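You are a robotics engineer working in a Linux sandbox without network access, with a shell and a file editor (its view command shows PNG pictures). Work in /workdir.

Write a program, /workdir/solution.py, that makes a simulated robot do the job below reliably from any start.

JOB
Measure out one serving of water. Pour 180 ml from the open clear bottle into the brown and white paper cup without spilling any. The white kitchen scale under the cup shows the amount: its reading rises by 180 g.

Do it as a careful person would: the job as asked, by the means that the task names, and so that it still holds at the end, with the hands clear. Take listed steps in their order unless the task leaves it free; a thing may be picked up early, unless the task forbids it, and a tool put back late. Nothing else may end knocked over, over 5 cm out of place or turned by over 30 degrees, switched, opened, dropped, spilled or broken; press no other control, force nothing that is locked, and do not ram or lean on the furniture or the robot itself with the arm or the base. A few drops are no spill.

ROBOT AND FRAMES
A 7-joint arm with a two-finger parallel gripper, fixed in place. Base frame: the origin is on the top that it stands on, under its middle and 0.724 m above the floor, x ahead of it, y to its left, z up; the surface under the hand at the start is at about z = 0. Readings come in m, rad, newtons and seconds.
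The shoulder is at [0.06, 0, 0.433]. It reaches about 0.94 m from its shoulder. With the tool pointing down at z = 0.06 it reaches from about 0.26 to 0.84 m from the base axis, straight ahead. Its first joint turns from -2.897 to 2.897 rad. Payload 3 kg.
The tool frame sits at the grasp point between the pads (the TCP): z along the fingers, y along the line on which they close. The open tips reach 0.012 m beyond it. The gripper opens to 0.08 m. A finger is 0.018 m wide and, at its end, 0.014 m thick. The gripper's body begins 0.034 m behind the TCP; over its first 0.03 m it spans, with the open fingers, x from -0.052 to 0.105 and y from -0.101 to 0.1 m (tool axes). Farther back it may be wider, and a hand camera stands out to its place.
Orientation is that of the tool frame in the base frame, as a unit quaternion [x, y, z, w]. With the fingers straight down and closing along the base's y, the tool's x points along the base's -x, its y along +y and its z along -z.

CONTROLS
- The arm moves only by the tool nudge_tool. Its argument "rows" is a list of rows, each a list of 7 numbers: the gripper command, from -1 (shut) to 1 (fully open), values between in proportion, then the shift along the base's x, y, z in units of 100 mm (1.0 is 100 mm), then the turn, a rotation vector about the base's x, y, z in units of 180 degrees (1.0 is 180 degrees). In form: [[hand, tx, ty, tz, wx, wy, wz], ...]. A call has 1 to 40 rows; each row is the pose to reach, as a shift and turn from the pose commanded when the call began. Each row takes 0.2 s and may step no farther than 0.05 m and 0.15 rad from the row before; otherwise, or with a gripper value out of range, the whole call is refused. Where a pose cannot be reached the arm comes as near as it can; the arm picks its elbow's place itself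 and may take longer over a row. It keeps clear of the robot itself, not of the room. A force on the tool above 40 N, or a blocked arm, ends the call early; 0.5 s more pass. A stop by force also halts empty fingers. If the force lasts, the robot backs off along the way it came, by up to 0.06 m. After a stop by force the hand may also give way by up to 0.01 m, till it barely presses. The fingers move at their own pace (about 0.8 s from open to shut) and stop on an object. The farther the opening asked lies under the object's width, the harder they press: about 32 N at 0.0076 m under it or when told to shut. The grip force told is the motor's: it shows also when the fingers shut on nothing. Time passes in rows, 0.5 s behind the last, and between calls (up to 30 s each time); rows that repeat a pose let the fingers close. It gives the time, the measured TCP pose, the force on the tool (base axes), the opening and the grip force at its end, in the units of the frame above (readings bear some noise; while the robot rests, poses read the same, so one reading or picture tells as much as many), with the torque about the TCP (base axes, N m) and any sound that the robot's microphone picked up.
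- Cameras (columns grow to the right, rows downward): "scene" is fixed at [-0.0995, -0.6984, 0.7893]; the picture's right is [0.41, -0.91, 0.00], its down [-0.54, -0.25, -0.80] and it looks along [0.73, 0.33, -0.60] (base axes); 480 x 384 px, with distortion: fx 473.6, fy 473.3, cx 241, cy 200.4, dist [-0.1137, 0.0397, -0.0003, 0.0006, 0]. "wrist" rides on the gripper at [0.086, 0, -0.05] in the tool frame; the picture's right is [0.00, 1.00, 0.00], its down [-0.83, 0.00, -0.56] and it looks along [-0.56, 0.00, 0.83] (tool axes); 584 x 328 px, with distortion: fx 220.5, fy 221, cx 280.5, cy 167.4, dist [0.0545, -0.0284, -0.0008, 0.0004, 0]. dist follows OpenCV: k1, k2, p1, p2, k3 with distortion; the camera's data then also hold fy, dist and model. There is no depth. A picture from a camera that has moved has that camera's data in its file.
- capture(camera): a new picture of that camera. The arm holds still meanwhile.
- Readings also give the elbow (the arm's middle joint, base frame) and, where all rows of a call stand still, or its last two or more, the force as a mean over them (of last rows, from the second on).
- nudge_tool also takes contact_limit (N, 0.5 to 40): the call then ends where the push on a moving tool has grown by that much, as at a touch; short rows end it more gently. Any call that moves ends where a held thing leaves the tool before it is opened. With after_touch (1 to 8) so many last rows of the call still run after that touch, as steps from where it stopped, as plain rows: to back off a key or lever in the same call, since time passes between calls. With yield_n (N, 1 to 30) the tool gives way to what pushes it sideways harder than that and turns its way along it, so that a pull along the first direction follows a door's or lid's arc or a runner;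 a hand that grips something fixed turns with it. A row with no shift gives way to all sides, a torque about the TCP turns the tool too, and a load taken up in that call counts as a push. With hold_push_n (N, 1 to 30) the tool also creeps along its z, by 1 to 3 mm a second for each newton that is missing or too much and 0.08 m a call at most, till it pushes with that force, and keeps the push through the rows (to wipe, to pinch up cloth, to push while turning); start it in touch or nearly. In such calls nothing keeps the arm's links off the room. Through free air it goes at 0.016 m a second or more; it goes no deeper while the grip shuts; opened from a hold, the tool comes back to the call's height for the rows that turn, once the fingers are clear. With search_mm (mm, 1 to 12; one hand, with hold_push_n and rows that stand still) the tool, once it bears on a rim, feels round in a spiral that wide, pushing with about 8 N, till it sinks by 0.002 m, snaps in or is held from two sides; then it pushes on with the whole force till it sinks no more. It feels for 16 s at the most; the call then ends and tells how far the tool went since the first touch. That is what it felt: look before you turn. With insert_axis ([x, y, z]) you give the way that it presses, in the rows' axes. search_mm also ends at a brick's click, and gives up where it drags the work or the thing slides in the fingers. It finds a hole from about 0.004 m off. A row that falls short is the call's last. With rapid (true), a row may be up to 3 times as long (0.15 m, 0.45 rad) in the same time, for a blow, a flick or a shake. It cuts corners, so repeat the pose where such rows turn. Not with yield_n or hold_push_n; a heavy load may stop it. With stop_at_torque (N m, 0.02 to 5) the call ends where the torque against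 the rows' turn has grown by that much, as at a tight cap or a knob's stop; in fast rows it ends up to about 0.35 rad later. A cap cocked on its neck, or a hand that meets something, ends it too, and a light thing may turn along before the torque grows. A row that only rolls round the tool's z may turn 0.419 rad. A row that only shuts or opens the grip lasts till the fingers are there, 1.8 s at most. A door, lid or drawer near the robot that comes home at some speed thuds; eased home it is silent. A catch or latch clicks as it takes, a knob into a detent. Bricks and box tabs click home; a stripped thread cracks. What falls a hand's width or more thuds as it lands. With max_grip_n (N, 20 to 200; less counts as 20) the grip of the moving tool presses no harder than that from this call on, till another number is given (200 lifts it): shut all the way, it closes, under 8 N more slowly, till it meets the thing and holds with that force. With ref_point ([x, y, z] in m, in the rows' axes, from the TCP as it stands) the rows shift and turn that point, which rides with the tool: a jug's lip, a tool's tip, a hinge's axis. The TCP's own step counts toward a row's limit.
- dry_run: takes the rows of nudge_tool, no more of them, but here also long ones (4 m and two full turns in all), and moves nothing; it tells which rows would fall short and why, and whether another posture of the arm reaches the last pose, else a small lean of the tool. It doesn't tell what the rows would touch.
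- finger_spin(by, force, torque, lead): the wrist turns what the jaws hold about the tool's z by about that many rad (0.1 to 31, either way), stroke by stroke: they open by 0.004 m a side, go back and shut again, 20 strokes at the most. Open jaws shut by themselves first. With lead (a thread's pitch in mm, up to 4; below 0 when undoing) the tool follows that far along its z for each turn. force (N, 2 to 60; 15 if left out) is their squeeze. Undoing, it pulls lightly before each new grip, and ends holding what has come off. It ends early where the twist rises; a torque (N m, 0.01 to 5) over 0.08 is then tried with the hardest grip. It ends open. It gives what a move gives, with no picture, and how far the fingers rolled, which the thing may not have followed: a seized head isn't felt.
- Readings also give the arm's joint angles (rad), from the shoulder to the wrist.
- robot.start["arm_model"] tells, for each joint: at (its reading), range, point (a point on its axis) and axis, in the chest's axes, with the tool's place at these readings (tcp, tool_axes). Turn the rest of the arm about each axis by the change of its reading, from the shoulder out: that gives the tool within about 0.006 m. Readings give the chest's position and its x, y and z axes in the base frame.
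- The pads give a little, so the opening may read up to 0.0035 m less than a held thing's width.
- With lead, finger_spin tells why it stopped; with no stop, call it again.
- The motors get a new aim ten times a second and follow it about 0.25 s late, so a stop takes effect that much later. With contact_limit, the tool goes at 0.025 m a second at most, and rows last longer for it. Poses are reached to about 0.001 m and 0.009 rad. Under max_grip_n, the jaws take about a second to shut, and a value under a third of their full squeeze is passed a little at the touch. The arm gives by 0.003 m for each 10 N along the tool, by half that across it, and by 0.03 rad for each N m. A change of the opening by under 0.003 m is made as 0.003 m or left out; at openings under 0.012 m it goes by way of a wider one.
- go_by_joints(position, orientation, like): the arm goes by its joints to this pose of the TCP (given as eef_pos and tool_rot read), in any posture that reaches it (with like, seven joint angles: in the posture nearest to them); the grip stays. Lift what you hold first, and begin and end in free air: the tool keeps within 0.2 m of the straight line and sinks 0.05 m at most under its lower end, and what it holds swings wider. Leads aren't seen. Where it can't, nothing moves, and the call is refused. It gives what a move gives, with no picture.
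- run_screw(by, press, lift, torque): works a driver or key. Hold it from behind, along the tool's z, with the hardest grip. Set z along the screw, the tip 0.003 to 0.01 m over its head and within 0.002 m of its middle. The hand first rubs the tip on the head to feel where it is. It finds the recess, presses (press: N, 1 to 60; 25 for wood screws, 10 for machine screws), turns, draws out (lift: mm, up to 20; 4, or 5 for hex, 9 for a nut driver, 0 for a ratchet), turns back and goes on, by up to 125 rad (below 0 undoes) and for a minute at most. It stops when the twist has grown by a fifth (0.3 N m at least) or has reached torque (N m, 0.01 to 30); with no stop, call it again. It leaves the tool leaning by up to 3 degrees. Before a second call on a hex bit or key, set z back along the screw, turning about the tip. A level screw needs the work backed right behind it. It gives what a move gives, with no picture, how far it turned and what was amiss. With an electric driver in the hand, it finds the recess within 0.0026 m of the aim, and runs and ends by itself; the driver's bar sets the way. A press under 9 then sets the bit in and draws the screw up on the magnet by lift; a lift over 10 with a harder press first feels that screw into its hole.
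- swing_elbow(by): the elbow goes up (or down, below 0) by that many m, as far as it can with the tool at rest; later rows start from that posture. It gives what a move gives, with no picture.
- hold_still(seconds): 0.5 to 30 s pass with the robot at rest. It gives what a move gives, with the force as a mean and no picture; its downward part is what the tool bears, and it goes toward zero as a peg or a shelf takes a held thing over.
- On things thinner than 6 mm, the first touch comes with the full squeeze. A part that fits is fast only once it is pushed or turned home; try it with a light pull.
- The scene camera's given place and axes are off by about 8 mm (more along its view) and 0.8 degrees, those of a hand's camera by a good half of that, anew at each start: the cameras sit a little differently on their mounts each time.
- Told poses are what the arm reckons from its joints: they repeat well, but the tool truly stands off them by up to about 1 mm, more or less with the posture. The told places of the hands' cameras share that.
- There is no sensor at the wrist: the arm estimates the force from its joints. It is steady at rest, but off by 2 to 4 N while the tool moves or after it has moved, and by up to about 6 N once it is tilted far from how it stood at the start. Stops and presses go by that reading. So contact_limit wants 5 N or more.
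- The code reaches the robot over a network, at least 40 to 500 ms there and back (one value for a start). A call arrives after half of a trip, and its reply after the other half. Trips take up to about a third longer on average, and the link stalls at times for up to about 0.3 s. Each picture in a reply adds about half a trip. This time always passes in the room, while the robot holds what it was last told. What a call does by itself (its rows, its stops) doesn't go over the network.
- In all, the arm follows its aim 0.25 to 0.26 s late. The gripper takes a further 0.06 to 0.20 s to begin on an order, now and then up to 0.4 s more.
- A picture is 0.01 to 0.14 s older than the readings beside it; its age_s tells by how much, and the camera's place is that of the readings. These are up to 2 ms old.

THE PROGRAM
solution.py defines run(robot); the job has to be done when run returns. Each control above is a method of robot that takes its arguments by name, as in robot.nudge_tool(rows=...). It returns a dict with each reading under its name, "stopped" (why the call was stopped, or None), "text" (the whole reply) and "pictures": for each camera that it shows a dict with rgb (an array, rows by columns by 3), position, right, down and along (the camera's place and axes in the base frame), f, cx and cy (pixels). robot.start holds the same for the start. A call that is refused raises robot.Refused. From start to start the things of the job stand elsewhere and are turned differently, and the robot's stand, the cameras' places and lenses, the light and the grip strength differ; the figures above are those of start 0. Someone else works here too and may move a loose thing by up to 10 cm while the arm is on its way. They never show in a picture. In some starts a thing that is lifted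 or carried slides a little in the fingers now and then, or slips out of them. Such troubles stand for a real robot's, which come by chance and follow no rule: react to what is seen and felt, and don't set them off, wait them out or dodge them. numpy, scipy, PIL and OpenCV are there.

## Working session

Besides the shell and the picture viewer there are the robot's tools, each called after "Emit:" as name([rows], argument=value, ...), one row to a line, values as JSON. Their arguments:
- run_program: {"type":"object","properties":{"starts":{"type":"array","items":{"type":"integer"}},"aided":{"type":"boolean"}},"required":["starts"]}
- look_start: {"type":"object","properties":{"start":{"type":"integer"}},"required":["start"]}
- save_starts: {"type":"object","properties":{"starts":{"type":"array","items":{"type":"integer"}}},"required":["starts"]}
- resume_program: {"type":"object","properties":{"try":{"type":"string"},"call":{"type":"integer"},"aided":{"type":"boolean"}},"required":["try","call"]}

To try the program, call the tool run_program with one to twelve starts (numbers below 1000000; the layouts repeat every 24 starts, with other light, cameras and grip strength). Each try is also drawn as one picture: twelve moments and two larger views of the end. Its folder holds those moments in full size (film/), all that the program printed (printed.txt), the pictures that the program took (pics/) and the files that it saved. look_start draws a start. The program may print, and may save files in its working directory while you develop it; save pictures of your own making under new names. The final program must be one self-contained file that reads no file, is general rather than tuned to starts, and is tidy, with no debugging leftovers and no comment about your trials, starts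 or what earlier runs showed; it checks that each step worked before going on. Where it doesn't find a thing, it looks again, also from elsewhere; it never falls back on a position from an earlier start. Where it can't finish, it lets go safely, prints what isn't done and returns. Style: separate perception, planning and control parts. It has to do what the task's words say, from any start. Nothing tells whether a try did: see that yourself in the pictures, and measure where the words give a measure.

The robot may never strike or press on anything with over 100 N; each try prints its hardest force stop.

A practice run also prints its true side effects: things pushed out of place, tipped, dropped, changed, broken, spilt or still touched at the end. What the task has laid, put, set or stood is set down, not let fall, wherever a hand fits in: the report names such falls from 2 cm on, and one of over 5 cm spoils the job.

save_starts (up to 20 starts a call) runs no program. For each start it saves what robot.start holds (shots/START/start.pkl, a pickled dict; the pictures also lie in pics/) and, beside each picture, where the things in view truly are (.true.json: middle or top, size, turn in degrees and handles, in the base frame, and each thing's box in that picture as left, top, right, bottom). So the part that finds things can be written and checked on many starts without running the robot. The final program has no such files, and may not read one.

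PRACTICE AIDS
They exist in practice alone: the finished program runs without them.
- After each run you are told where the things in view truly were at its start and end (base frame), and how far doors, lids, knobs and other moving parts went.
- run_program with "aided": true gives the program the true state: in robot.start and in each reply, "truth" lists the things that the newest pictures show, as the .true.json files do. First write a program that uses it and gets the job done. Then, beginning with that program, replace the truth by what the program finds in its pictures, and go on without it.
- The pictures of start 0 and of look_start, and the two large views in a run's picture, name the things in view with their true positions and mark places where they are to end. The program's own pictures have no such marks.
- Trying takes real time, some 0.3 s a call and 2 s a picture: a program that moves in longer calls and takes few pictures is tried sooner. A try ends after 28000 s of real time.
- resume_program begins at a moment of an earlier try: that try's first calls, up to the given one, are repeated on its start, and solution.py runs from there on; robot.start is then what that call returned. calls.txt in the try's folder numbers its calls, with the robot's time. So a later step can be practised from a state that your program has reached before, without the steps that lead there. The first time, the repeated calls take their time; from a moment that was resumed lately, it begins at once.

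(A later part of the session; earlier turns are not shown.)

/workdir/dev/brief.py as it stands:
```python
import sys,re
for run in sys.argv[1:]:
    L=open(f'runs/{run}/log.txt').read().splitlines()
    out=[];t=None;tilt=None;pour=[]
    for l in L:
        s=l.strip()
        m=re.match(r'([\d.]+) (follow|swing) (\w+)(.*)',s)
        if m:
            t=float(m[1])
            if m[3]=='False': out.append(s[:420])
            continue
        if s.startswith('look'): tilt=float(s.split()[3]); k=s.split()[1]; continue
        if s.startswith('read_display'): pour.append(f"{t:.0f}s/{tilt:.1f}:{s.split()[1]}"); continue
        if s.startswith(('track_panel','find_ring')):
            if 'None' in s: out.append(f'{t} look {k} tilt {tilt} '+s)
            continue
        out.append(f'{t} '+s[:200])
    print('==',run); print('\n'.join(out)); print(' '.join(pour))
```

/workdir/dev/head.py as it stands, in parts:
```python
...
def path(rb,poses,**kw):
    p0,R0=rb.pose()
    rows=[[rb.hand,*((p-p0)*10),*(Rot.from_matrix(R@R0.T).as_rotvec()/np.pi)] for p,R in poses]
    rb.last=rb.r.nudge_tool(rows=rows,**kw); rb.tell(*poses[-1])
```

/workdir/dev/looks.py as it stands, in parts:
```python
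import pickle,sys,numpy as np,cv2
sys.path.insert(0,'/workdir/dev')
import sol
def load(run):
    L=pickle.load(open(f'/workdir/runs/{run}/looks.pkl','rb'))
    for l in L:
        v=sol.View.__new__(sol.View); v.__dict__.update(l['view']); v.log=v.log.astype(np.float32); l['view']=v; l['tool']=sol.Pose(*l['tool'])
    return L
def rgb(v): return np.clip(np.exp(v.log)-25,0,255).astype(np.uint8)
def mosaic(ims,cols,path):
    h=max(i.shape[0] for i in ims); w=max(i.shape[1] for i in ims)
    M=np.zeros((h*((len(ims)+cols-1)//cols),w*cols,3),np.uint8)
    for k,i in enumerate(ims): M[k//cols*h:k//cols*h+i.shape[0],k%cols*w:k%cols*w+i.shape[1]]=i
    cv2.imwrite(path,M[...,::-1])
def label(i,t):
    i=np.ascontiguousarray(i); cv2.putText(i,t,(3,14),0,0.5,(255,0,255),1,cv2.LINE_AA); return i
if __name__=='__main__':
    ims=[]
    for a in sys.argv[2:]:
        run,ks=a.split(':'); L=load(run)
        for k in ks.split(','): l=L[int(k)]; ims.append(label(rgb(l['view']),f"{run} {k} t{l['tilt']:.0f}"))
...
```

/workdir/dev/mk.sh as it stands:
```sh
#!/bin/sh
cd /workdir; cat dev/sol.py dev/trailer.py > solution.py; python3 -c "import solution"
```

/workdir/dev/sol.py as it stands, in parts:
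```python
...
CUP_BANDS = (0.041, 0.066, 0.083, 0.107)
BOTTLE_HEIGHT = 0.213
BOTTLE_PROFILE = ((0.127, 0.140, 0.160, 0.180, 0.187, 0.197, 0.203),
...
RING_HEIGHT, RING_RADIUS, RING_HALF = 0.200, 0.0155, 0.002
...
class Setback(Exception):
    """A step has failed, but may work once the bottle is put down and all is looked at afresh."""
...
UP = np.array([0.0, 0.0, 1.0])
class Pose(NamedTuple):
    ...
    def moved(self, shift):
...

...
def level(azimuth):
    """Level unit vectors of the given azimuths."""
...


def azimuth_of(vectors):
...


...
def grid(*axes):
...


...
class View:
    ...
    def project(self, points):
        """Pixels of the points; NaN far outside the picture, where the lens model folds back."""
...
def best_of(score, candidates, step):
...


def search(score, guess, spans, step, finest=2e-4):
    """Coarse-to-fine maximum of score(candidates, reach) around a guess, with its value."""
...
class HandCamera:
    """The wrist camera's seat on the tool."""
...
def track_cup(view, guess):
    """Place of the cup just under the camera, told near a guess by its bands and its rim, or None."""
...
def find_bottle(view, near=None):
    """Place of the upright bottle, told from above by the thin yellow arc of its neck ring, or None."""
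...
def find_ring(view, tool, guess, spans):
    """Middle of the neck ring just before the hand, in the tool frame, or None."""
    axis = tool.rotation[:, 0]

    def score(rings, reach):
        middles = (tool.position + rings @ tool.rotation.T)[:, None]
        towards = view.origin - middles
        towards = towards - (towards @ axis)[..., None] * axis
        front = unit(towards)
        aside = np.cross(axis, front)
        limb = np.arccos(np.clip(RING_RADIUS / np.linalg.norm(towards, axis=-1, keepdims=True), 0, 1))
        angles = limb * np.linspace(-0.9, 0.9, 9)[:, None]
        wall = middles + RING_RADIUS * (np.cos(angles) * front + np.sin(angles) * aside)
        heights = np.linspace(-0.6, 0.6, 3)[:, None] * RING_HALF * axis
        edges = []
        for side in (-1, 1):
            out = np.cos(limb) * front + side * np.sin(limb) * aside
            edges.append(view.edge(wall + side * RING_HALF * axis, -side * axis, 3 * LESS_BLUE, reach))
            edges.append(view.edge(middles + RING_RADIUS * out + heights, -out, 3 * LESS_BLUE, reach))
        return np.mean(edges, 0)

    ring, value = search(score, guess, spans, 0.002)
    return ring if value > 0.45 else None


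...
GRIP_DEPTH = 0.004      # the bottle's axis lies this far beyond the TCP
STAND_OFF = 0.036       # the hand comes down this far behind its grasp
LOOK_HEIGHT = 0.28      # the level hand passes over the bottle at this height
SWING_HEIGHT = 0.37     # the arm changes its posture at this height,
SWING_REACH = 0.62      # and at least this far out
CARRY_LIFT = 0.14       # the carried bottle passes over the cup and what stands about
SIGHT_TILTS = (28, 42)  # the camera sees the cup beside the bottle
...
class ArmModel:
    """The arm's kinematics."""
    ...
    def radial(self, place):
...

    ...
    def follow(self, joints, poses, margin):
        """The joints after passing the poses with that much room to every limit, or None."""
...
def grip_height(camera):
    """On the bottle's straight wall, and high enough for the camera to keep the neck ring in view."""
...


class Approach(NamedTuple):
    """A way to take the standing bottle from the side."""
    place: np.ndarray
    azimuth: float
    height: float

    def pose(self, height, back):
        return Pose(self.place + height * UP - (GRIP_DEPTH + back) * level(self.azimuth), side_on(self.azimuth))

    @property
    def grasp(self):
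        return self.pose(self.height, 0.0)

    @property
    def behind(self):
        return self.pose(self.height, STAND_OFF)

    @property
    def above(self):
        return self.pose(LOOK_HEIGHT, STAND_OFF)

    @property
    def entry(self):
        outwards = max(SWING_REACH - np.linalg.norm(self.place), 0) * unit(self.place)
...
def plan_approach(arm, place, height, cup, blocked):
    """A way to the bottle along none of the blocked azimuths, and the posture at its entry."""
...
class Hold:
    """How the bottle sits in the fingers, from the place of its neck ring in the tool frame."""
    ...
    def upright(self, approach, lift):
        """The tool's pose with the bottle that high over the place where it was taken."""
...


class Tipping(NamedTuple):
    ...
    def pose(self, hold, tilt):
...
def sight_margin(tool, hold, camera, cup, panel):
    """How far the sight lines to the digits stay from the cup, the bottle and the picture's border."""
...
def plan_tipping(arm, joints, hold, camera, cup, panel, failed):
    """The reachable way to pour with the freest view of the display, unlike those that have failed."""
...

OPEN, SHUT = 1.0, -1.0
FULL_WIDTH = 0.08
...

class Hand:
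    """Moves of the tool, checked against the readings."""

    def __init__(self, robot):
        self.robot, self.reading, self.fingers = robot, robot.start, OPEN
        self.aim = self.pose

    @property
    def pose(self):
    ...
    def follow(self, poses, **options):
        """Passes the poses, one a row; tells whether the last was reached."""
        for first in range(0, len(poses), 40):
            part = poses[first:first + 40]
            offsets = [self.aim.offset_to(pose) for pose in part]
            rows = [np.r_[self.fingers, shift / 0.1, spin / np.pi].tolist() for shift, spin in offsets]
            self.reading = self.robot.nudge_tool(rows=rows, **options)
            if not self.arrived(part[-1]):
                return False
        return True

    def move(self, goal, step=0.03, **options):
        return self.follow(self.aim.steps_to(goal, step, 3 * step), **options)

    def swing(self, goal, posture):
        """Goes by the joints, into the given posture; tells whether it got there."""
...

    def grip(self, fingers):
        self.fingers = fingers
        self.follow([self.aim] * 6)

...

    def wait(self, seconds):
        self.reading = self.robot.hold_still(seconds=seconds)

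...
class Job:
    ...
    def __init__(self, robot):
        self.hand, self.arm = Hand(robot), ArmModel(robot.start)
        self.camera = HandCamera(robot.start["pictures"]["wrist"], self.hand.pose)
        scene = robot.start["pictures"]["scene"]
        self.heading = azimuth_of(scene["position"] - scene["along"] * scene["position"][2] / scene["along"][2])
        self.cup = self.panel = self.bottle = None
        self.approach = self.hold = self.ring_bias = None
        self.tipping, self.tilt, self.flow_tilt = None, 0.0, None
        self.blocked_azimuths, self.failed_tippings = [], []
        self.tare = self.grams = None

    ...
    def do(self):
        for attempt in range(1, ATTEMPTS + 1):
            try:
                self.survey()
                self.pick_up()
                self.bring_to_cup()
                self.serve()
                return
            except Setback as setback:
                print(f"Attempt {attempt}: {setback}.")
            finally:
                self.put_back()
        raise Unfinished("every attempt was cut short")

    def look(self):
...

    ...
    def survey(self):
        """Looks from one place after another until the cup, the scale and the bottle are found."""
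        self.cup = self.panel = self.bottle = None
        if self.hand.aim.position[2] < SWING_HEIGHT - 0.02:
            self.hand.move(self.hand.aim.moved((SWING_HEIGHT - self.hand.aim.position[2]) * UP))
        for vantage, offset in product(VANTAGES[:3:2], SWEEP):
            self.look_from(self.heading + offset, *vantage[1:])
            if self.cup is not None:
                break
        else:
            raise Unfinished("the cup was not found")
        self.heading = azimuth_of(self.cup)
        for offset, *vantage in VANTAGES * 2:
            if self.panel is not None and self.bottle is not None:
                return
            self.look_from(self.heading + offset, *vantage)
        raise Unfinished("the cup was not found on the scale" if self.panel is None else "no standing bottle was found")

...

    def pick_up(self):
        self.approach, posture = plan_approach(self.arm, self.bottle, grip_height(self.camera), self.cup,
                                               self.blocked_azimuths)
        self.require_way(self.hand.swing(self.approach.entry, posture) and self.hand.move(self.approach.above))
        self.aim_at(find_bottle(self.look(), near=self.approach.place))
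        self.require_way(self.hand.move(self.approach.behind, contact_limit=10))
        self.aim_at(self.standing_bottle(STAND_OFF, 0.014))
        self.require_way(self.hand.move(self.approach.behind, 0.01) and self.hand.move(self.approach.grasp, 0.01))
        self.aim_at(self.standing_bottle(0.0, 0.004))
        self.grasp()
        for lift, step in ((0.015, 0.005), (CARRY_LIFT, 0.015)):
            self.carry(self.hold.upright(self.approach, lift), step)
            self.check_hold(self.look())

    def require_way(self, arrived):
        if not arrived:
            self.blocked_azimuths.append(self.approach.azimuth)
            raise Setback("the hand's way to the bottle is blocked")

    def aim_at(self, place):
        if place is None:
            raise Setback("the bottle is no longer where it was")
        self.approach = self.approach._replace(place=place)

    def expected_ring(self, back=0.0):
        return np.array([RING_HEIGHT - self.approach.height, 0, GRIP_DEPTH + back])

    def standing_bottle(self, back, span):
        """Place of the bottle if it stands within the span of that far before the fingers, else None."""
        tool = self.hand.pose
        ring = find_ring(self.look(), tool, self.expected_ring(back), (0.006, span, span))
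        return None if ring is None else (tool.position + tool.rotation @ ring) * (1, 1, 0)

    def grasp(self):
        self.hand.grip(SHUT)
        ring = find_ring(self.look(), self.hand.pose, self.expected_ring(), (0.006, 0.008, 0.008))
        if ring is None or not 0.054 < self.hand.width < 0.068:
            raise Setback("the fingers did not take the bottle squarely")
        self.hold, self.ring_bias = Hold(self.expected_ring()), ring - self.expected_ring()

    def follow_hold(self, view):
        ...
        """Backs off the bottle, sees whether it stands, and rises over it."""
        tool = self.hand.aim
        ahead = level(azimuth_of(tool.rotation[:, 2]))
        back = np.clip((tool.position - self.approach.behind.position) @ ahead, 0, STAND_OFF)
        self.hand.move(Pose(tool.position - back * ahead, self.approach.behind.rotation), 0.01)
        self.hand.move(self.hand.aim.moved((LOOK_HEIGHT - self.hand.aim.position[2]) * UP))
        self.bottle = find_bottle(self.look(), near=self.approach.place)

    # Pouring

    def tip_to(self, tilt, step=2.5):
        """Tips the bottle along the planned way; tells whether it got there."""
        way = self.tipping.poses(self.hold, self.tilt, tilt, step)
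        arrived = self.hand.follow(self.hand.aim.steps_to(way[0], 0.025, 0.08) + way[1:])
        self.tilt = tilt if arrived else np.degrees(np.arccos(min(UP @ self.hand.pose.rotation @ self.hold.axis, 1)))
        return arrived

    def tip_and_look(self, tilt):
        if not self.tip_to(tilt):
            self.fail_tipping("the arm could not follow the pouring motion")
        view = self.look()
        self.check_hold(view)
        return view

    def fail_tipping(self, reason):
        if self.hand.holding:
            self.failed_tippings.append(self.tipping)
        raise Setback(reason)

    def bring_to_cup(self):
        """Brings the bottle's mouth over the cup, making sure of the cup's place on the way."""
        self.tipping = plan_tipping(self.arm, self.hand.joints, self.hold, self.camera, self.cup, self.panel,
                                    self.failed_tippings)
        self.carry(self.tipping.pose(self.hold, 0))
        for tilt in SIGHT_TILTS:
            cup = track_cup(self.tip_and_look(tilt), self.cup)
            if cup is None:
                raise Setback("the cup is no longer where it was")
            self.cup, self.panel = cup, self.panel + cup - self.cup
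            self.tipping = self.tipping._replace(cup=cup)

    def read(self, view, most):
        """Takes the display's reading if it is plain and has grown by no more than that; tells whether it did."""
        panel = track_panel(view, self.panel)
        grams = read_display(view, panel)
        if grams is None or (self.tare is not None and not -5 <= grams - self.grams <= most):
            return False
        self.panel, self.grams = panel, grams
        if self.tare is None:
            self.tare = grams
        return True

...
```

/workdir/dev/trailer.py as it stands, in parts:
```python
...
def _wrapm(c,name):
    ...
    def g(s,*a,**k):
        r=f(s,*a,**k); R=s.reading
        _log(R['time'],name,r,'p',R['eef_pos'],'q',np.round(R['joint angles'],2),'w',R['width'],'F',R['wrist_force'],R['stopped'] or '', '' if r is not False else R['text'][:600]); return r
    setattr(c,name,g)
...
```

View /workdir/dev/m.png

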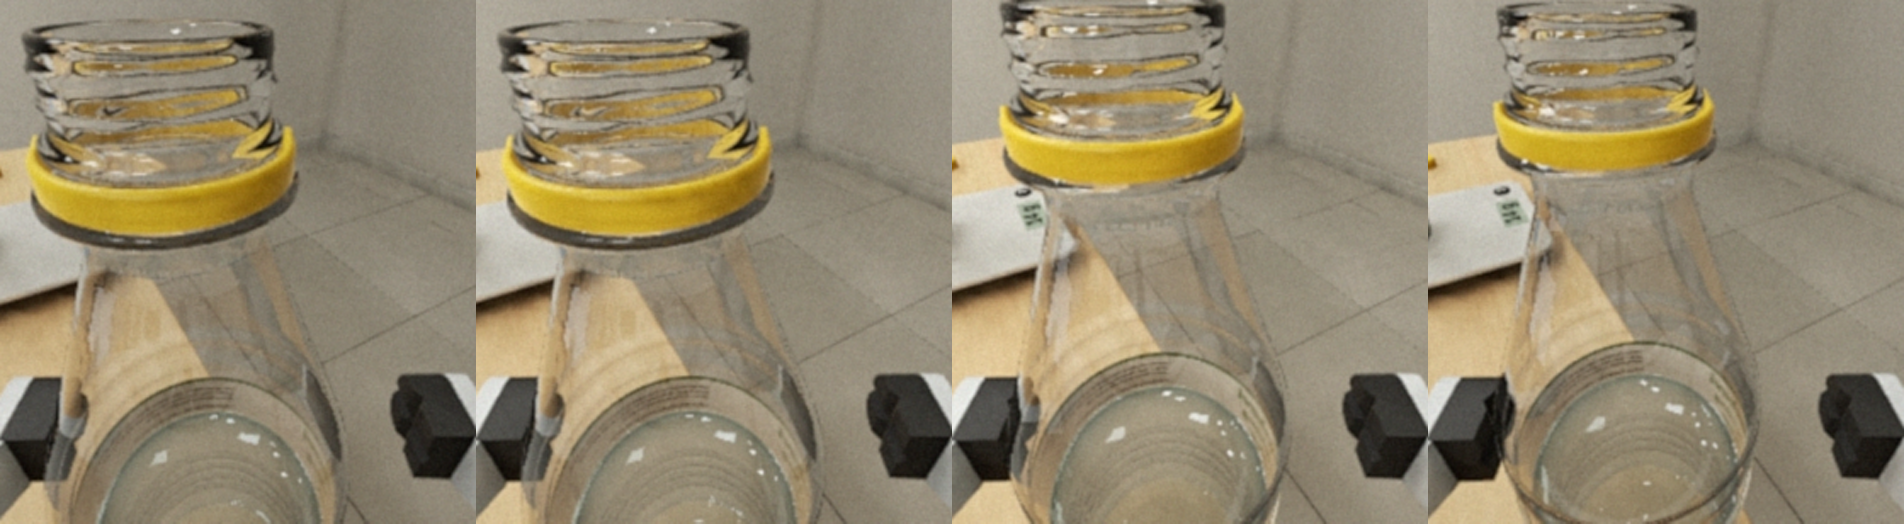

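```bash
cd /workdir && python3 - <<'EOF'
import sys,pickle; sys.path.insert(0,'/workdir/dev')
from looks import *
from sol import *
np.set_printoptions(precision=3,suppress=True,linewidth=200)
for run,s in (('009_start22',22),('009_start14',14),('009_start10',10)):
    L=load(run); l=L[9]; st=pickle.load(open(f'shots/{s}/start.pkl','rb')); arm=ArmModel(st)
    cam=HandCamera.__new__(HandCamera); cam.eye=l['eye']; cam.axes=l['axes']; w=st['pictures']['wrist']; cam.field=np.array([w['cx'],w['cy']])/w['f']
    r=arm.radial(l['cup']); j=arm.follow(np.array([r+0.4,1,-0.55,1.55,-2.2,0.8,-0.2]),[L[6]['tool']],0.1)
    r0=L[6]['ring']; first=None
    for dx,dz in ((0,0),(0.005,0),(0.01,0),(0.015,0),(0.02,0),(0.03,0),(0.01,-0.005)):
        h=Hold(r0+(-dx,0,dz))
        try: t=plan_tipping(arm,j,h,cam,l['cup'],l['panel'],[])
        except Setback: print(run,dx,'none'); continue
        first=first or t
        m=lambda t:np.array([sight_margin(t.pose(h,k),h,cam,l['cup'],l['panel']) for k in (66,84,100)])*1e3
        print(run,dx,dz,np.degrees([t.azimuth-r,t.pitch]).round(),t.beside,t.behind,m(t).round(1),'first plan',m(first).round(1))
EOF
cat > solution.py <<'EOF'
def show(tag,robot,r):
    c=robot.capture(camera='scene')
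    b=[t for t in c['truth'] if t['name']=='water bottle']
    print(tag,r['eef_pos'],r['wrist_force'],r['width'],r['grasp_force'],[[v for k,v in t.items() if k in('centre','tilt','yaw')] for t in b])
def run(robot):
    show('start',robot,robot.start)
    for dz in (0.0,-0.03,0.03):
        r=robot.nudge_tool(rows=[[0.064/0.04-1,0,0,0,0,0,0]]*4); show('near',robot,r)
        r=robot.nudge_tool(rows=[[0.064/0.04-1,0,0,dz,0,0,0]]*2); show(dz,robot,r)
        r=robot.nudge_tool(rows=[[1,0,0,0,0,0,0]]*4); show('open',robot,r)
EOF
```

```text
009_start22 0 0 [-26.  15.] 0.017 0.015 [5.5 7.9 5.8] first plan [5.5 7.9 5.8]
009_start22 0.005 0 [-22.  20.] 0.022 0.008 [5.8 6.7 5.5] first plan [7.  4.9 3.9]
009_start22 0.01 0 [-22.  15.] 0.017 0.015 [6.8 3.9 3.2] first plan [4.8 2.  1.3]
009_start22 0.015 0 [-22.  15.] 0.017 0.015 [4.3 1.3 0.8] first plan [2.3 0.  0. ]
009_start22 0.02 none
009_start22 0.03 none
009_start22 0.01 none
009_start14 0 0 [-26.  15.] 0.017 0.015 [9.6 9.7 8.9] first plan [9.6 9.7 8.9]
009_start14 0.005 0 [-22.  15.] 0.017 0.015 [10.2  8.9  8.4] first plan [8.2 6.9 6.4]
009_start14 0.01 0 [-22.  15.] 0.017 0.015 [7.4 6.2 6. ] first plan [5.3 4.1 3.9]
009_start14 0.015 0 [-22.  10.] 0.017 0.015 [5.5 4.4 4.3] first plan [2.7 1.4 1.5]
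009_start14 0.02 0 [-22.  10.] 0.017 0.015 [2.8 1.9 2.2] first plan [0. 0. 0.]
009_start14 0.03 none
009_start14 0.01 -0.005 [-22.  15.] 0.017 0.015 [3.5 1.9 1.9] first plan [1.5 0.  0. ]
009_start10 0 0 [-22.  15.] 0.017 0.015 [ 9.  10.9  8.8] first plan [ 9.  10.9  8.8]
009_start10 0.005 0 [-22.  15.] 0.017 0.015 [9.4 8.1 7.6] first plan [9.4 8.1 7.6]
009_start10 0.01 0 [-22.  15.] 0.017 0.015 [6.6 5.3 5.2] first plan [6.6 5.3 5.2]
009_start10 0.015 0 [-22.  10.] 0.017 0.015 [4.5 3.5 3.6] first plan [3.9 2.6 2.8]
009_start10 0.02 0 [-22.  10.] 0.017 0.015 [1.9 0.9 1.3] first plan [1.3 0.  0.5]
009_start10 0.03 none
009_start10 0.01 -0.005 [-22.  10.] 0.017 0.015 [3.2 1.7 1.8] first plan [2.8 0.9 1. ]
```

Emit:
resume_program(try="009_start25", call=50, aided=true)

```text
start 25: the program ran to its end; ended at 89 s after 19 calls; force stops 0; side effects: none; picture: runs/013_start25/film.png
truly, at the start (base frame, m): water bottle middle [0.358, -0.502, 0.107], turned -68.0 degrees; paper cup middle [0.659, -0.647, 0.074], turned -45.0 degrees
truly, at the end (base frame, m): water bottle middle [0.353, -0.49, 0.107], turned -65.0 degrees; paper cup middle [0.659, -0.647, 0.074], turned -45.0 degrees; hand gel cap middle [0.593, -0.368, 0.081], turned -25.0 degrees; hand gel bottle middle [0.593, -0.368, 0.04], turned -25.0 degrees; kitchen scale middle [0.647, -0.66, 0.009], turned -45.0 degrees; tablet middle [0.682, -0.317, 0.077], turned -73.0 degrees; tablet stand middle [0.683, -0.317, 0.051], turned -73.0 degrees; reversi disc middle [0.498, -0.136, 0.057], turned 133.0 degrees; kitchen scale tare button middle [0.625, -0.76, 0.019], slid to -0.0 (shut 0.0, open 0.002); reversi disc middle [0.465, -0.106, 0.057], turned 96.0 degrees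; reversi disc middle [0.435, -0.079, 0.057], turned 22.0 degrees; reversi disc middle [0.527, -0.108, 0.057], turned -32.0 degrees; reversi disc middle [0.496, -0.079, 0.057], turned 59.0 degrees
truly, parts that move: kitchen scale tare button slides from 0 (shut) to 2 (open) mm: -0 at the start, -0 to -0 on the way, -0 at the end
start [0.3514, -0.4928, 0.1325] [-1.4, 1.8, 1.3] 0.0799 0.0 [[[0.359, -0.487, 0.107], -69.0, 1]]
near [0.3514, -0.4928, 0.1325] [0.1, 1.4, 0.0] 0.0641 0.1 [[[0.352, -0.491, 0.107], -65.0, 1]]
0.0 [0.3515, -0.4928, 0.1325] [-0.2, 1.3, -0.3] 0.0641 0.1 [[[0.352, -0.491, 0.107], -65.0, 1]]
open [0.3515, -0.4928, 0.1324] [-0.6, 1.2, -0.3] 0.0799 0.1 [[[0.353, -0.49, 0.107], -65.0, 0]]
near [0.3516, -0.4928, 0.1325] [0.0, 1.5, -0.3] 0.0643 0.8 [[[0.353, -0.49, 0.107], -65.0, 0]]
-0.03 [0.3516, -0.4916, 0.128] [0.0, 2.0, 0.8] 0.0643 0.9 [[[0.353, -0.49, 0.107], -65.0, 0]]
open [0.3516, -0.4917, 0.128] [-0.9, 1.8, 0.3] 0.0799 0.0 [[[0.353, -0.49, 0.107], -65.0, 0]]
near [0.3518, -0.4916, 0.1281] [0.0, 2.2, 0.8] 0.0643 0.5 [[[0.353, -0.49, 0.107], -65.0, 0]]
0.03 [0.3518, -0.4918, 0.1311] [0.5, 2.0, -1.3] 0.0641 0.2 [[[0.353, -0.49, 0.107], -65.0, 0]]
open [0.3519, -0.4918, 0.131] [0.1, 1.9, -1.3] 0.0799 0.1 [[[0.353, -0.49, 0.107], -65.0, 0]]
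```

Emit:
resume_program(try="007_start5", call=116, aided=true)

```text
start 5: the program ran to its end; ended at 188 s after 19 calls; force stops 0; side effects: none; picture: runs/014_start5/film.png
truly, at the start (base frame, m): water bottle middle [0.345, -0.369, 0.107], turned -159.0 degrees; paper cup middle [0.659, -0.647, 0.074], turned -45.0 degrees
truly, at the end (base frame, m): water bottle middle [0.353, -0.371, 0.107], turned -157.0 degrees; paper cup middle [0.659, -0.647, 0.074], turned -45.0 degrees; hand gel cap middle [0.593, -0.368, 0.081], turned -25.0 degrees; hand gel bottle middle [0.593, -0.368, 0.04], turned -25.0 degrees; reversi disc middle [0.498, -0.136, 0.057], turned 133.0 degrees; reversi disc middle [0.465, -0.106, 0.057], turned 96.0 degrees; reversi disc middle [0.435, -0.079, 0.057], turned 22.0 degrees; reversi disc middle [0.527, -0.108, 0.057], turned -32.0 degrees; reversi disc middle [0.496, -0.079, 0.057], turned 59.0 degrees; reversi disc middle [0.406, -0.047, 0.057], turned -15.0 degrees; tablet middle [0.682, -0.317, 0.077], turned -73.0 degrees; tablet stand middle [0.683, -0.317, 0.051], turned -73.0 degrees; reversi disc middle [0.465, -0.045, 0.057], turned -89.0 degrees; reversi disc middle [0.374, -0.019, 0.057], turned -126.0 degrees; reversi disc middle [0.556, -0.075, 0.057], turned -69.0 degrees; reversi disc middle [0.434, -0.017, 0.057], turned 160.0 degrees
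start [0.3454, -0.367, 0.1219] [2.0, -2.2, 0.9] 0.0799 0.0 [[[0.354, -0.371, 0.107], -159.0, 0]]
near [0.3454, -0.367, 0.1219] [1.9, -2.0, 0.9] 0.064 0.4 [[[0.348, -0.372, 0.108], -158.0, 3]]
0.0 [0.3454, -0.367, 0.1219] [2.0, -2.2, 1.1] 0.064 0.2 [[[0.348, -0.372, 0.108], -158.0, 3]]
open [0.3454, -0.367, 0.1218] [1.7, -2.0, 0.9] 0.0799 0.0 [[[0.354, -0.371, 0.107], -158.0, 0]]
near [0.3455, -0.367, 0.1218] [1.9, -2.2, 1.0] 0.064 0.2 [[[0.348, -0.372, 0.108], -158.0, 3]]
-0.03 [0.3456, -0.3669, 0.1183] [1.5, -1.3, 1.1] 0.064 0.7 [[[0.348, -0.372, 0.108], -158.0, 3]]
open [0.3456, -0.367, 0.1183] [1.0, -1.5, 1.0] 0.0799 0.1 [[[0.353, -0.371, 0.107], -158.0, 0]]
near [0.3456, -0.3669, 0.1183] [1.2, -1.4, 0.5] 0.064 0.5 [[[0.348, -0.372, 0.108], -157.0, 3]]
0.03 [0.3459, -0.3672, 0.1217] [2.4, -1.6, -0.3] 0.064 0.1 [[[0.348, -0.372, 0.108], -157.0, 3]]
open [0.3459, -0.3672, 0.1217] [2.1, -1.7, -0.7] 0.0799 0.1 [[[0.353, -0.371, 0.107], -157.0, 0]]
```

```bash
cd /workdir && python3 - <<'EOF'
import re,glob,itertools
for d in sorted(glob.glob('runs/00[79]_start*')):
    W=[];R=[]
    for l in open(d+'/log.txt'):
        m=re.search(r' w ([\d.]+)',l)
        if m: w=float(m[1])
        if m and w<0.063: W.append(w)
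        m=re.search(r'find_ring \[([\d.]+), ([-\d.e]+), ([-\d.e]+)\]',l)
        if m and w<0.063: R.append(float(m[1]))
    print(d[5:],[round(k*1e3,1) for k,_ in itertools.groupby(W,lambda x:round(x/0.0004)*0.0004)][:8],'ring x',round(R[0]*1e3,1),round(R[-1]*1e3,1))
EOF
python3 dev/brief.py 009_start{10,14,22,3,31,44,61} | grep -e track_cup -e == -e 's/' -e FAIL -e False -e None | grep -v -e plan_ -e find_ | cut -c1-900 | sed 's/[0-9]*s\/[67][0-9.]*:14 //g'
```

```text
007_start0 [60.4, 60.0] ring x 85.8 85.6
007_start18 [59.2, 58.8] ring x 82.8 82.8
007_start5 [61.2, 61.6, 60.8, 59.6, 59.2] ring x 81.3 79.1
007_start7 [60.0] ring x 81.8 81.7
009_start10 [60.8, 60.4, 60.0] ring x 80.6 80.6
009_start14 [61.6, 61.2, 61.6, 58.8] ring x 83.3 79.0
009_start22 [59.2, 59.6, 59.2] ring x 82.8 75.0
009_start25 [60.8, 60.4, 60.0, 59.6, 60.0, 59.2, 59.6, 59.2] ring x 82.9 75.3
009_start3 [60.0] ring x 82.6 82.5
009_start31 [59.6, 59.2, 58.8] ring x 81.5 81.5
009_start44 [60.0, 59.6] ring x 85.6 85.6
009_start61 [60.0, 59.6] ring x 81.1 81.1
== 009_start10
35.8 track_cup [0.6592, -0.6463, 0.0] v 0.72
38.0 track_cup [0.6592, -0.647, 0.0] v 0.52
54s/81.0:14 55s/82.5:14 56s/84.0:14 58s/85.5:14 59s/87.0:14 60s/88.5:24 61s/88.9:39 62s/89.2:50 63s/89.7:61 64s/90.1:70 66s/90.5:79 67s/91.1:88 68s/91.6:98 69s/92.0:108 70s/92.5:117 71s/93.0:126 72s/93.5:136 74s/94.0:145 75s/94.5:154 76s/94.9:162 77s/95.5:170 78s/95.8:177 79s/95.9:185 80s/95.8:190 84s/85.8:191 87s/95.0:191 88s/95.1:192 89s/95.2:192 90s/95.3:192 92s/95.4:193 96s/85.4:193
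== 009_start14
36.6 track_cup [0.6612, -0.6454, 0.0] v 0.66
39.3 track_cup [0.6612, -0.6446, 0.0] v 0.53
57s/81.0:14 58s/82.5:14 59s/84.0:14 60s/85.5:14 62s/87.0:21 63s/87.7:35 64s/88.0:47 65s/88.5:58 66s/89.0:69 68s/89.4:81 69s/89.9:89 70s/90.5:99 71s/91.0:111 73s/91.5:122 74s/92.0:134 75s/92.4:143 76s/93.0:153 78s/93.6:163 79s/94.0:172 80s/94.3:181 81s/94.2:187 83s/94.2:191 87s/84.2:192
== 009_start22
33.2 track_cup [0.9725, 0.0102, 0.0] v 0.66
35.4 track_cup [0.9732, 0.0102, 0.0] v 0.38
52s/81.0:14 53s/82.5:14 54s/84.0:14 56s/85.5:25 57s/86.1:35 58s/86.6:44 59s/87.1:55 60s/87.5:65 62s/88.0:75 63s/88.5:87 64s/88.9:99 65s/89.3:106 66s/89.9:118 67s/90.3:128 68s/90.7:137 70s/91.3:147 71s/91.7:157 72s/92.2:165 73s/92.6:175 74s/92.7:182 75s/92.8:190 80s/82.8:192
== 009_start3
33.1 track_cup [0.6596, -0.6453, 0.0] v 0.73
35.2 track_cup [0.6604, -0.6453, 0.0] v 0.56
52s/81.0:14 53s/82.5:14 54s/84.0:14 55s/85.5:14 56s/87.0:18 57s/87.8:33 58s/88.1:45 60s/88.4:56 61s/88.8:63 62s/89.4:73 63s/89.8:85 64s/90.2:95 65s/90.6:105 66s/91.1:114 68s/91.6:123 69s/92.1:132 70s/92.6:141 71s/93.1:150 72s/93.6:159 73s/94.1:168 74s/94.4:176 75s/94.6:183 76s/94.5:188 78s/94.4:192 82s/84.4:192
== 009_start31
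35.8 track_cup [0.9721, 0.0067, 0.0] v 0.6
37.8 track_cup [0.9744, 0.0082, 0.0] v 0.52
53s/81.0:14 54s/82.5:14 56s/84.0:14 57s/85.5:14 58s/87.0:14 59s/88.5:28 60s/88.7:44 61s/88.7:54 62s/89.2:62 63s/89.7:72 64s/90.0:81 65s/90.5:89 66s/90.9:98 67s/91.4:107 68s/91.8:116 69s/92.3:125 70s/92.8:133 71s/93.3:142 72s/93.7:150 74s/94.2:157 75s/94.8:165 76s/95.2:173 77s/95.3:181 78s/95.3:186 79s/95.2:190 83s/85.2:190 85s/94.4:191 86s/94.4:191 88s/94.5:191 88s/94.7:191 90s/94.8:191 91s/94.9:191 92s/95.0:192 93s/95.1:193 97s/85.1:194
== 009_start44
35.0 track_cup [0.9727, 0.0095, 0.0] v 0.69
37.1 track_cup [0.9735, 0.008, 0.0] v 0.42
53s/81.0:14 54s/82.5:14 55s/84.0:14 56s/85.5:17 57s/86.3:35 58s/86.5:47 59s/86.9:56 60s/87.3:66 61s/87.7:74 62s/88.2:84 64s/88.6:93 65s/89.1:101 66s/89.6:112 67s/89.9:123 68s/90.3:133 69s/90.6:142 70s/91.1:149 71s/91.7:156 72s/92.2:165 73s/92.6:174 74s/92.7:183 75s/92.5:189 79s/82.5:190 82s/91.6:190 83s/91.8:190 84s/91.9:190 85s/92.1:190 86s/92.2:191 87s/92.3:192 88s/92.4:192 89s/92.5:193 93s/82.5:195
== 009_start61
34.7 track_cup [0.6602, -0.6454, 0.0] v 0.65
37.1 track_cup [0.6602, -0.6454, 0.0] v 0.48
56s/81.0:14 57s/82.5:14 58s/84.0:14 60s/85.5:14 61s/87.0:14 62s/88.5:30 64s/88.8:46 65s/89.2:58 66s/89.7:70 68s/90.2:81 69s/90.8:95 70s/91.3:104 72s/92.0:114 73s/92.6:125 74s/93.2:136 76s/93.7:145 77s/94.4:156 78s/94.9:166 80s/95.3:175 81s/95.6:183 82s/95.5:187 84s/95.6:191 88s/85.6:190 91s/94.7:190 92s/94.9:190 94s/95.0:190 95s/95.2:191 96s/95.3:191 98s/95.4:191 99s/95.5:193 103s/85.5:194
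```

```bash
cd /workdir && python3 - <<'EOF'
import sys,glob; sys.path.insert(0,'/workdir/dev')
from looks import *
import sol
from sol import *
S=sol.search; cap=[]
def spy(score,*a,**k):
    cap.append(score); return S(score,*a,**k)
sol.search=spy
for d in sorted(glob.glob('runs/009_start*')):
    L=load(d[5:]); T=[];F=[]
    for l in [l for l in L if l['ring'] is not None][::3]:
        cap.clear(); r=find_ring(l['view'],l['tool'],l['ring'],(0.016,0.004,0.008)); sc=cap[0]
        if r is None: continue
        T.append(S(sc,r,(0.002,)*3,0.001)[1])
        G=grid(np.arange(0.012,0.095,0.002),np.arange(-0.008,0.009,0.002),np.arange(-0.02,0.03,0.002))
        G=G[np.abs(G[:,0]-r[0])>0.012]
        g,_=best_of(sc,G,0.002); F.append(S(sc,g,(0.002,)*3,0.001)[1])
    print(d,'true min',round(min(T),2),'false max',round(max(F),2))
EOF
```

```text
runs/009_start10 true min 0.48 false max 0.14
runs/009_start14 true min 0.61 false max 0.11
runs/009_start22 true min 0.5 false max 0.22
runs/009_start25 true min 0.54 false max 0.28
runs/009_start3 true min 0.66 false max 0.21
runs/009_start31 true min 0.49 false max 0.13
runs/009_start44 true min 0.62 false max 0.13
runs/009_start61 true min 0.63 false max 0.09
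```

```bash
cd /workdir && grep -h find_bottle runs/009_start*/log.txt | awk '{printf "%s ", $NF}'; python3 - <<'EOF'
import sys,glob; sys.path.insert(0,'/workdir/dev')
from looks import *
from sol import *
ims=[]
for run,k,b in (('009_start22',1,(0.747,0.08)),('009_start22',-1,(0.7556,0.078)),('009_start22',0,(0.755,0.077)),('009_start44',1,(0.74,0.057)),('007_start18',1,(0.519,-0.582))):
    v=load(run)[k]['view']; p=v.project(np.array([*b,0.2])).astype(int); im=cv2.copyMakeBorder(rgb(v),40,40,40,40,0)
    c=cv2.resize(im[p[1]:p[1]+80,p[0]:p[0]+80],None,fx=5,fy=5,interpolation=cv2.INTER_CUBIC)
    for part in (0.97,0.45,1.5):
        out=level(azimuth_of(v.origin-np.array([*b,0]))+np.linspace(-1.7,1.7,12))
        for q in v.project(np.array([*b,0.2])+part*RING_RADIUS*out): cv2.circle(c,tuple(((q-p+40.5)*5).astype(int).tolist()),2,(255,0,0),-1)
    ims.append(c)
mosaic(ims,5,'dev/m.png')
EOF
```

```text
0.6 0.9 0.9 0.62 0.76 0.7 0.51 0.25 0.86 0.65 0.86 0.82 0.7 0.82 0.11 0.63 0.8 0.83 0.65 0.83 0.86 0.74 0.87 0.88 0.12 0.56 0.86 0.86 0.23 0.58 0.87 0.88 0.4 0.53 0.6 
```

View /workdir/dev/m.png

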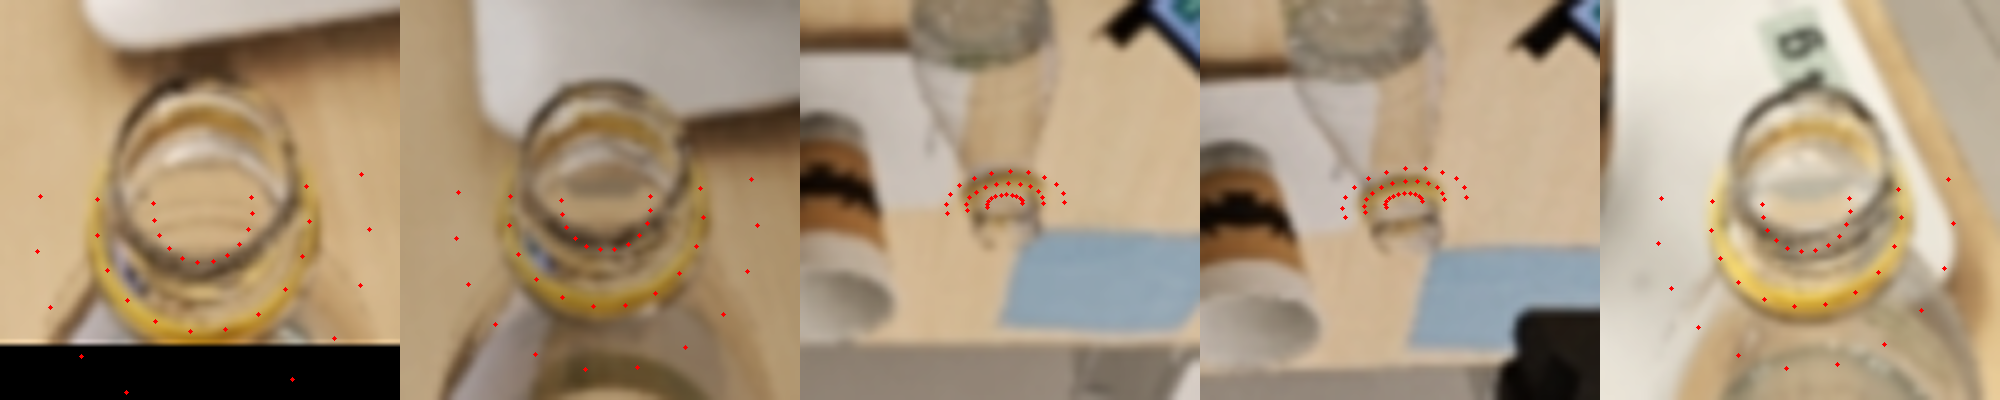

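```bash
cd /workdir && cp dev/sol.py dev/sol_v2.py && python3 - <<'EOF'
s=open('dev/sol.py').read()
def rep(a,b):
    global s
    assert s.count(a)==1,(s.count(a),a)
    s=s.replace(a,b)
def between(a,b,new):
    global s
    i=s.index(a); j=s.index(b,i) if b else len(s)
    s=s[:i]+new+s[j:]
rep('return ring if value > 0.45 else None','return ring if value > 0.35 else None')
rep('BOTTLE_HEIGHT = 0.213','BOTTLE_HEIGHT, BOTTLE_WIDTH = 0.213, 0.064')
rep('''LOOK_HEIGHT = 0.28      # the level hand passes over the bottle at this height
''','''LOOK_HEIGHT = 0.28      # the level hand passes over the bottle at this height,
LOOK_BACK = 0.06        # and sees its neck from this far behind
''')
rep('return self.pose(LOOK_HEIGHT, STAND_OFF)','return self.pose(LOOK_HEIGHT, LOOK_BACK)')
between('OPEN, SHUT = 1.0','class Hand:','''OPEN, SHUT = 0.08, 0.0
ATTEMPTS = 8
TOLERANCE = 1           # grams that may be missing
SLIDE_AT_LIFT = 0.012   # after a longer slide the bottle is taken anew at once,
SLIDE_LIMIT = 0.018     # and after this much also later on


''')
rep("rows = [np.r_[self.fingers, shift / 0.1, spin / np.pi].tolist() for shift, spin in offsets]",
    "rows = [np.r_[2 * self.fingers / OPEN - 1, shift / 0.1, spin / np.pi].tolist() for shift, spin in offsets]")
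between('    def grip(self, fingers):','    def wait(','''    def grip(self, *openings):
        for opening in openings:
            self.fingers = min(opening, OPEN)
            self.follow([self.aim] * 6)

''')
rep('''        self.approach = self.hold = self.ring_bias = None
''','''        self.approach, self.engaged = None, False
        self.hold = self.ring_bias = None
''')
rep('print(f"Attempt {attempt}: {setback}.")','print(f"Setback: {setback}.")')
rep('for attempt in range(1, ATTEMPTS + 1):','for _ in range(ATTEMPTS):')
between('    def pick_up(self):','    # Pouring','''    def pick_up(self):
        approach, posture = plan_approach(self.arm, self.bottle, grip_height(self.camera), self.cup,
                                          self.blocked_azimuths)
        self.require_way(approach, self.hand.swing(approach.entry, posture))
        self.approach = approach
        self.reach(approach.above, 0.03)
        self.aim_at(find_bottle(self.look(), near=approach.place))
        self.reach(self.approach.behind, 0.03, contact_limit=10)
        self.aim_at(self.standing_bottle(STAND_OFF, 0.014, 0.014))
        self.reach(self.approach.behind, 0.01)
        self.engaged = True
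        self.reach(self.approach.grasp, 0.01)
        self.aim_at(self.standing_bottle(0.0, 0.004, 0.004))
        self.grasp()
        for lift, step in ((0.015, 0.005), (CARRY_LIFT, 0.015)):
            self.carry(self.hold.upright(self.approach, lift), step)
            self.check_hold(self.look(), SLIDE_AT_LIFT)

    def require_way(self, approach, arrived):
        if not arrived:
            self.blocked_azimuths.append(approach.azimuth)
            raise Setback("the hand's way to the bottle is blocked")

    def reach(self, goal, step, **options):
        self.require_way(self.approach, self.hand.move(goal, step, **options))

    def aim_at(self, place):
        if place is None:
            raise Setback("the bottle is no longer where it was")
        self.approach = self.approach._replace(place=place)

    def standing_bottle(self, ahead, span_aside, span_ahead):
        """Place of the bottle if it stands about that far ahead of the grasp, else None."""
        tool = self.hand.pose
        ring = find_ring(self.look(), tool, self.approach.ring + ahead * UP, (0.006, span_aside, span_ahead))
        return None if ring is None else (tool.position + tool.rotation @ ring) * (1, 1, 0)

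    def grasp(self):
        self.hand.grip(SHUT)
        ring = find_ring(self.look(), self.hand.pose, self.approach.ring, (0.006, 0.008, 0.008))
        if ring is None or not -0.010 < self.hand.width - BOTTLE_WIDTH < 0.004:
            raise Setback("the fingers did not take the bottle squarely")
        self.hold, self.ring_bias = Hold(self.approach.ring), ring - self.approach.ring

    @property
    def slide(self):
        """How far the bottle has moved in the fingers since the grasp."""
        return np.linalg.norm((self.hold.ring - self.approach.ring) * (1, 0, 0.5))

    def follow_hold(self, view):
        """Follows the bottle in the fingers by its neck ring; tells whether that was seen."""
        guess = self.hold.ring + self.ring_bias
        ring = find_ring(view, self.hand.pose, guess, (0.004, 0.004, 0.004))
        if ring is None or np.abs(ring - guess).max() > 0.0015:
            ring = find_ring(view, self.hand.pose, guess - (0.03, 0, 0), (0.04, 0.008, 0.024))
        if ring is not None and np.linalg.norm((ring - guess)[::2]) > 0.0015:
            self.hold = Hold(ring - self.ring_bias)
        return ring is not None

    def check_hold(self, view, allowance):
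        if not (self.hand.holding and self.follow_hold(view)):
            raise Setback("the bottle has slipped")
        if self.slide > allowance:
            raise Setback("the bottle has slid in the fingers")

    def carry(self, goal, step):
        if not self.hand.move(goal, step):
            raise Setback("the arm stopped on its way with the bottle")

    def put_back(self):
        """Stands the bottle where it was taken, lets go and draws the hand clear."""
        if self.approach is None:
            return
        if self.tilt > 0:
            self.tip_to(0)
        if self.hold is not None:
            self.lower()
        if self.engaged:
            self.let_go()
        self.hand.move(self.approach.above, 0.03)
        self.bottle = find_bottle(self.look(), near=self.approach.place)
        self.hand.move(self.approach.entry, 0.03)
        self.approach, self.engaged, self.hold, self.tilt = None, False, None, 0.0

    def lower(self):
        """Brings the bottle down in stages, looking before each how far it reaches below the fingers."""
        for lift in (CARRY_LIFT, 0.06, 0.02, None, None):
            if not self.hand.holding:
                return
            seen = self.follow_hold(self.look())
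            goal = self.hold.upright(self.approach, lift or -0.0005)
            shift = goal.position - self.hand.aim.position
            if lift is None:
                if self.hand.move(goal, 0.004, contact_limit=10):
                    return
            elif np.linalg.norm(shift[:2]) > 0.03 or (seen and shift[2] < 0):
                self.hand.move(goal, 0.02)

    def let_go(self):
        """Opens little by little and backs off, seeing to it that the bottle does not follow a finger."""
        if self.hand.fingers != OPEN:
            self.hand.grip(self.hand.width + 0.005, self.hand.width + 0.010, OPEN)
        self.approach = self.approach._replace(height=self.hand.aim.position[2])
        for _ in range(6):
            place = self.standing_bottle(STAND_OFF / 2, 0.014, 0.032)
            if place is None:
                break
            self.aim_at(place)
            tool = self.hand.aim
            _, aside, ahead = (self.approach.grasp.position - tool.position) @ tool.rotation
            if ahead > STAND_OFF - 0.008:
                break
            if abs(aside) > 0.005:
                self.hand.move(tool.moved(aside / 2 * tool.rotation[:, 1]), 0.01)
                self.hand.grip(BOTTLE_WIDTH, OPEN)
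            else:
                self.hand.move(self.approach.behind, 0.01)
        self.hand.move(self.approach.behind, 0.01)

''')
rep('''    @property
    def grasp(self):''','''    @property
    def ring(self):
        """The neck ring in the frame of the grasping tool."""
        return np.array([RING_HEIGHT - self.height, 0, GRIP_DEPTH])

    @property
    def grasp(self):''')
rep('def move(self, goal, step=0.03, **options):','def move(self, goal, step, **options):')
rep("self.hand.move(self.hand.aim.moved((SWING_HEIGHT - self.hand.aim.position[2]) * UP))","self.hand.move(self.hand.aim.moved((SWING_HEIGHT - self.hand.aim.position[2]) * UP), 0.03)")
rep('''        self.check_hold(view)
        return view''','''        self.check_hold(view, SLIDE_LIMIT)
        return view''')
between('    def fail_tipping(','    def read(self','''    def fail_tipping(self, reason):
        """Gives up this way to pour; for good, unless a slip may be to blame."""
        if self.hand.holding and self.slide < 0.004:
            self.failed_tippings.append(self.tipping)
        raise Setback(reason)

    def plan_pour(self):
        self.tipping = plan_tipping(self.arm, self.hand.joints, self.hold, self.camera, self.cup, self.panel,
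                                    self.failed_tippings)

    def bring_to_cup(self):
        """Brings the bottle's mouth over the cup, making sure of the cup's place on the way."""
        self.plan_pour()
        self.carry(self.tipping.pose(self.hold, 0), 0.02)
        for tilt in SIGHT_TILTS:
            cup = track_cup(self.tip_and_look(tilt), self.cup)
            if cup is None:
                raise Setback("the cup is no longer where it was")
            self.cup, self.panel = cup, self.panel + cup - self.cup
            self.plan_pour()

''')
open('dev/sol.py','w').write(s)
t=open('dev/trailer.py').read().replace("'F',R['wrist_force'],","'F',R['wrist_force'],'g',R['grasp_force'],")
open('dev/trailer.py','w').write(t)
EOF
sh dev/mk.sh; awk 'length>120' dev/sol.py; python3 - <<'EOF'
import sys,pickle; sys.path.insert(0,'/workdir/dev')
from sol import *
st=pickle.load(open(f'/workdir/shots/0/start.pkl','rb')); arm=ArmModel(st)
def plan(b,cup):
    try: return round(np.degrees(plan_approach(arm,b,0.118,cup,[])[0].azimuth-arm.radial(b)))
    except Unfinished: return None
for yaw,cup in ((-45,(0.659,-0.647,0)),(0,(0.974,0.008,0))):
  print('table yaw',yaw)
  for y in (0.16,0.06,-0.04,-0.14):
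    print(y,[plan(x*level(np.radians(yaw))+y*level(np.radians(yaw+90)),np.array(cup)) for x in (0.34,0.37,0.40,0.43,0.46,0.5,0.55,0.6,0.8,0.85,0.9)])
EOF
```

```text
table yaw -45
0.16 [-50, -50, -50, -40, -35, -25, -15, -15, -15, -15, -15]
0.06 [-60, -50, -50, -40, -35, -25, -15, -15, -15, -15, -15]
-0.04 [-50, -50, -50, -40, -35, -25, -15, -15, -15, -15, None]
-0.14 [-50, -50, -40, -35, -30, -20, -15, -15, -15, -15, None]
table yaw 0
0.16 [None, -70, -60, -60, -50, -40, -15, -15, -15, -15, -15]
0.06 [None, -70, -60, -60, -50, -30, -15, -15, -15, -15, -15]
-0.04 [-60, -60, -50, -50, -40, -30, -15, -15, -15, -15, -15]
-0.14 [-50, -50, -50, -40, -35, -25, -15, -15, -15, -15, -15]
```

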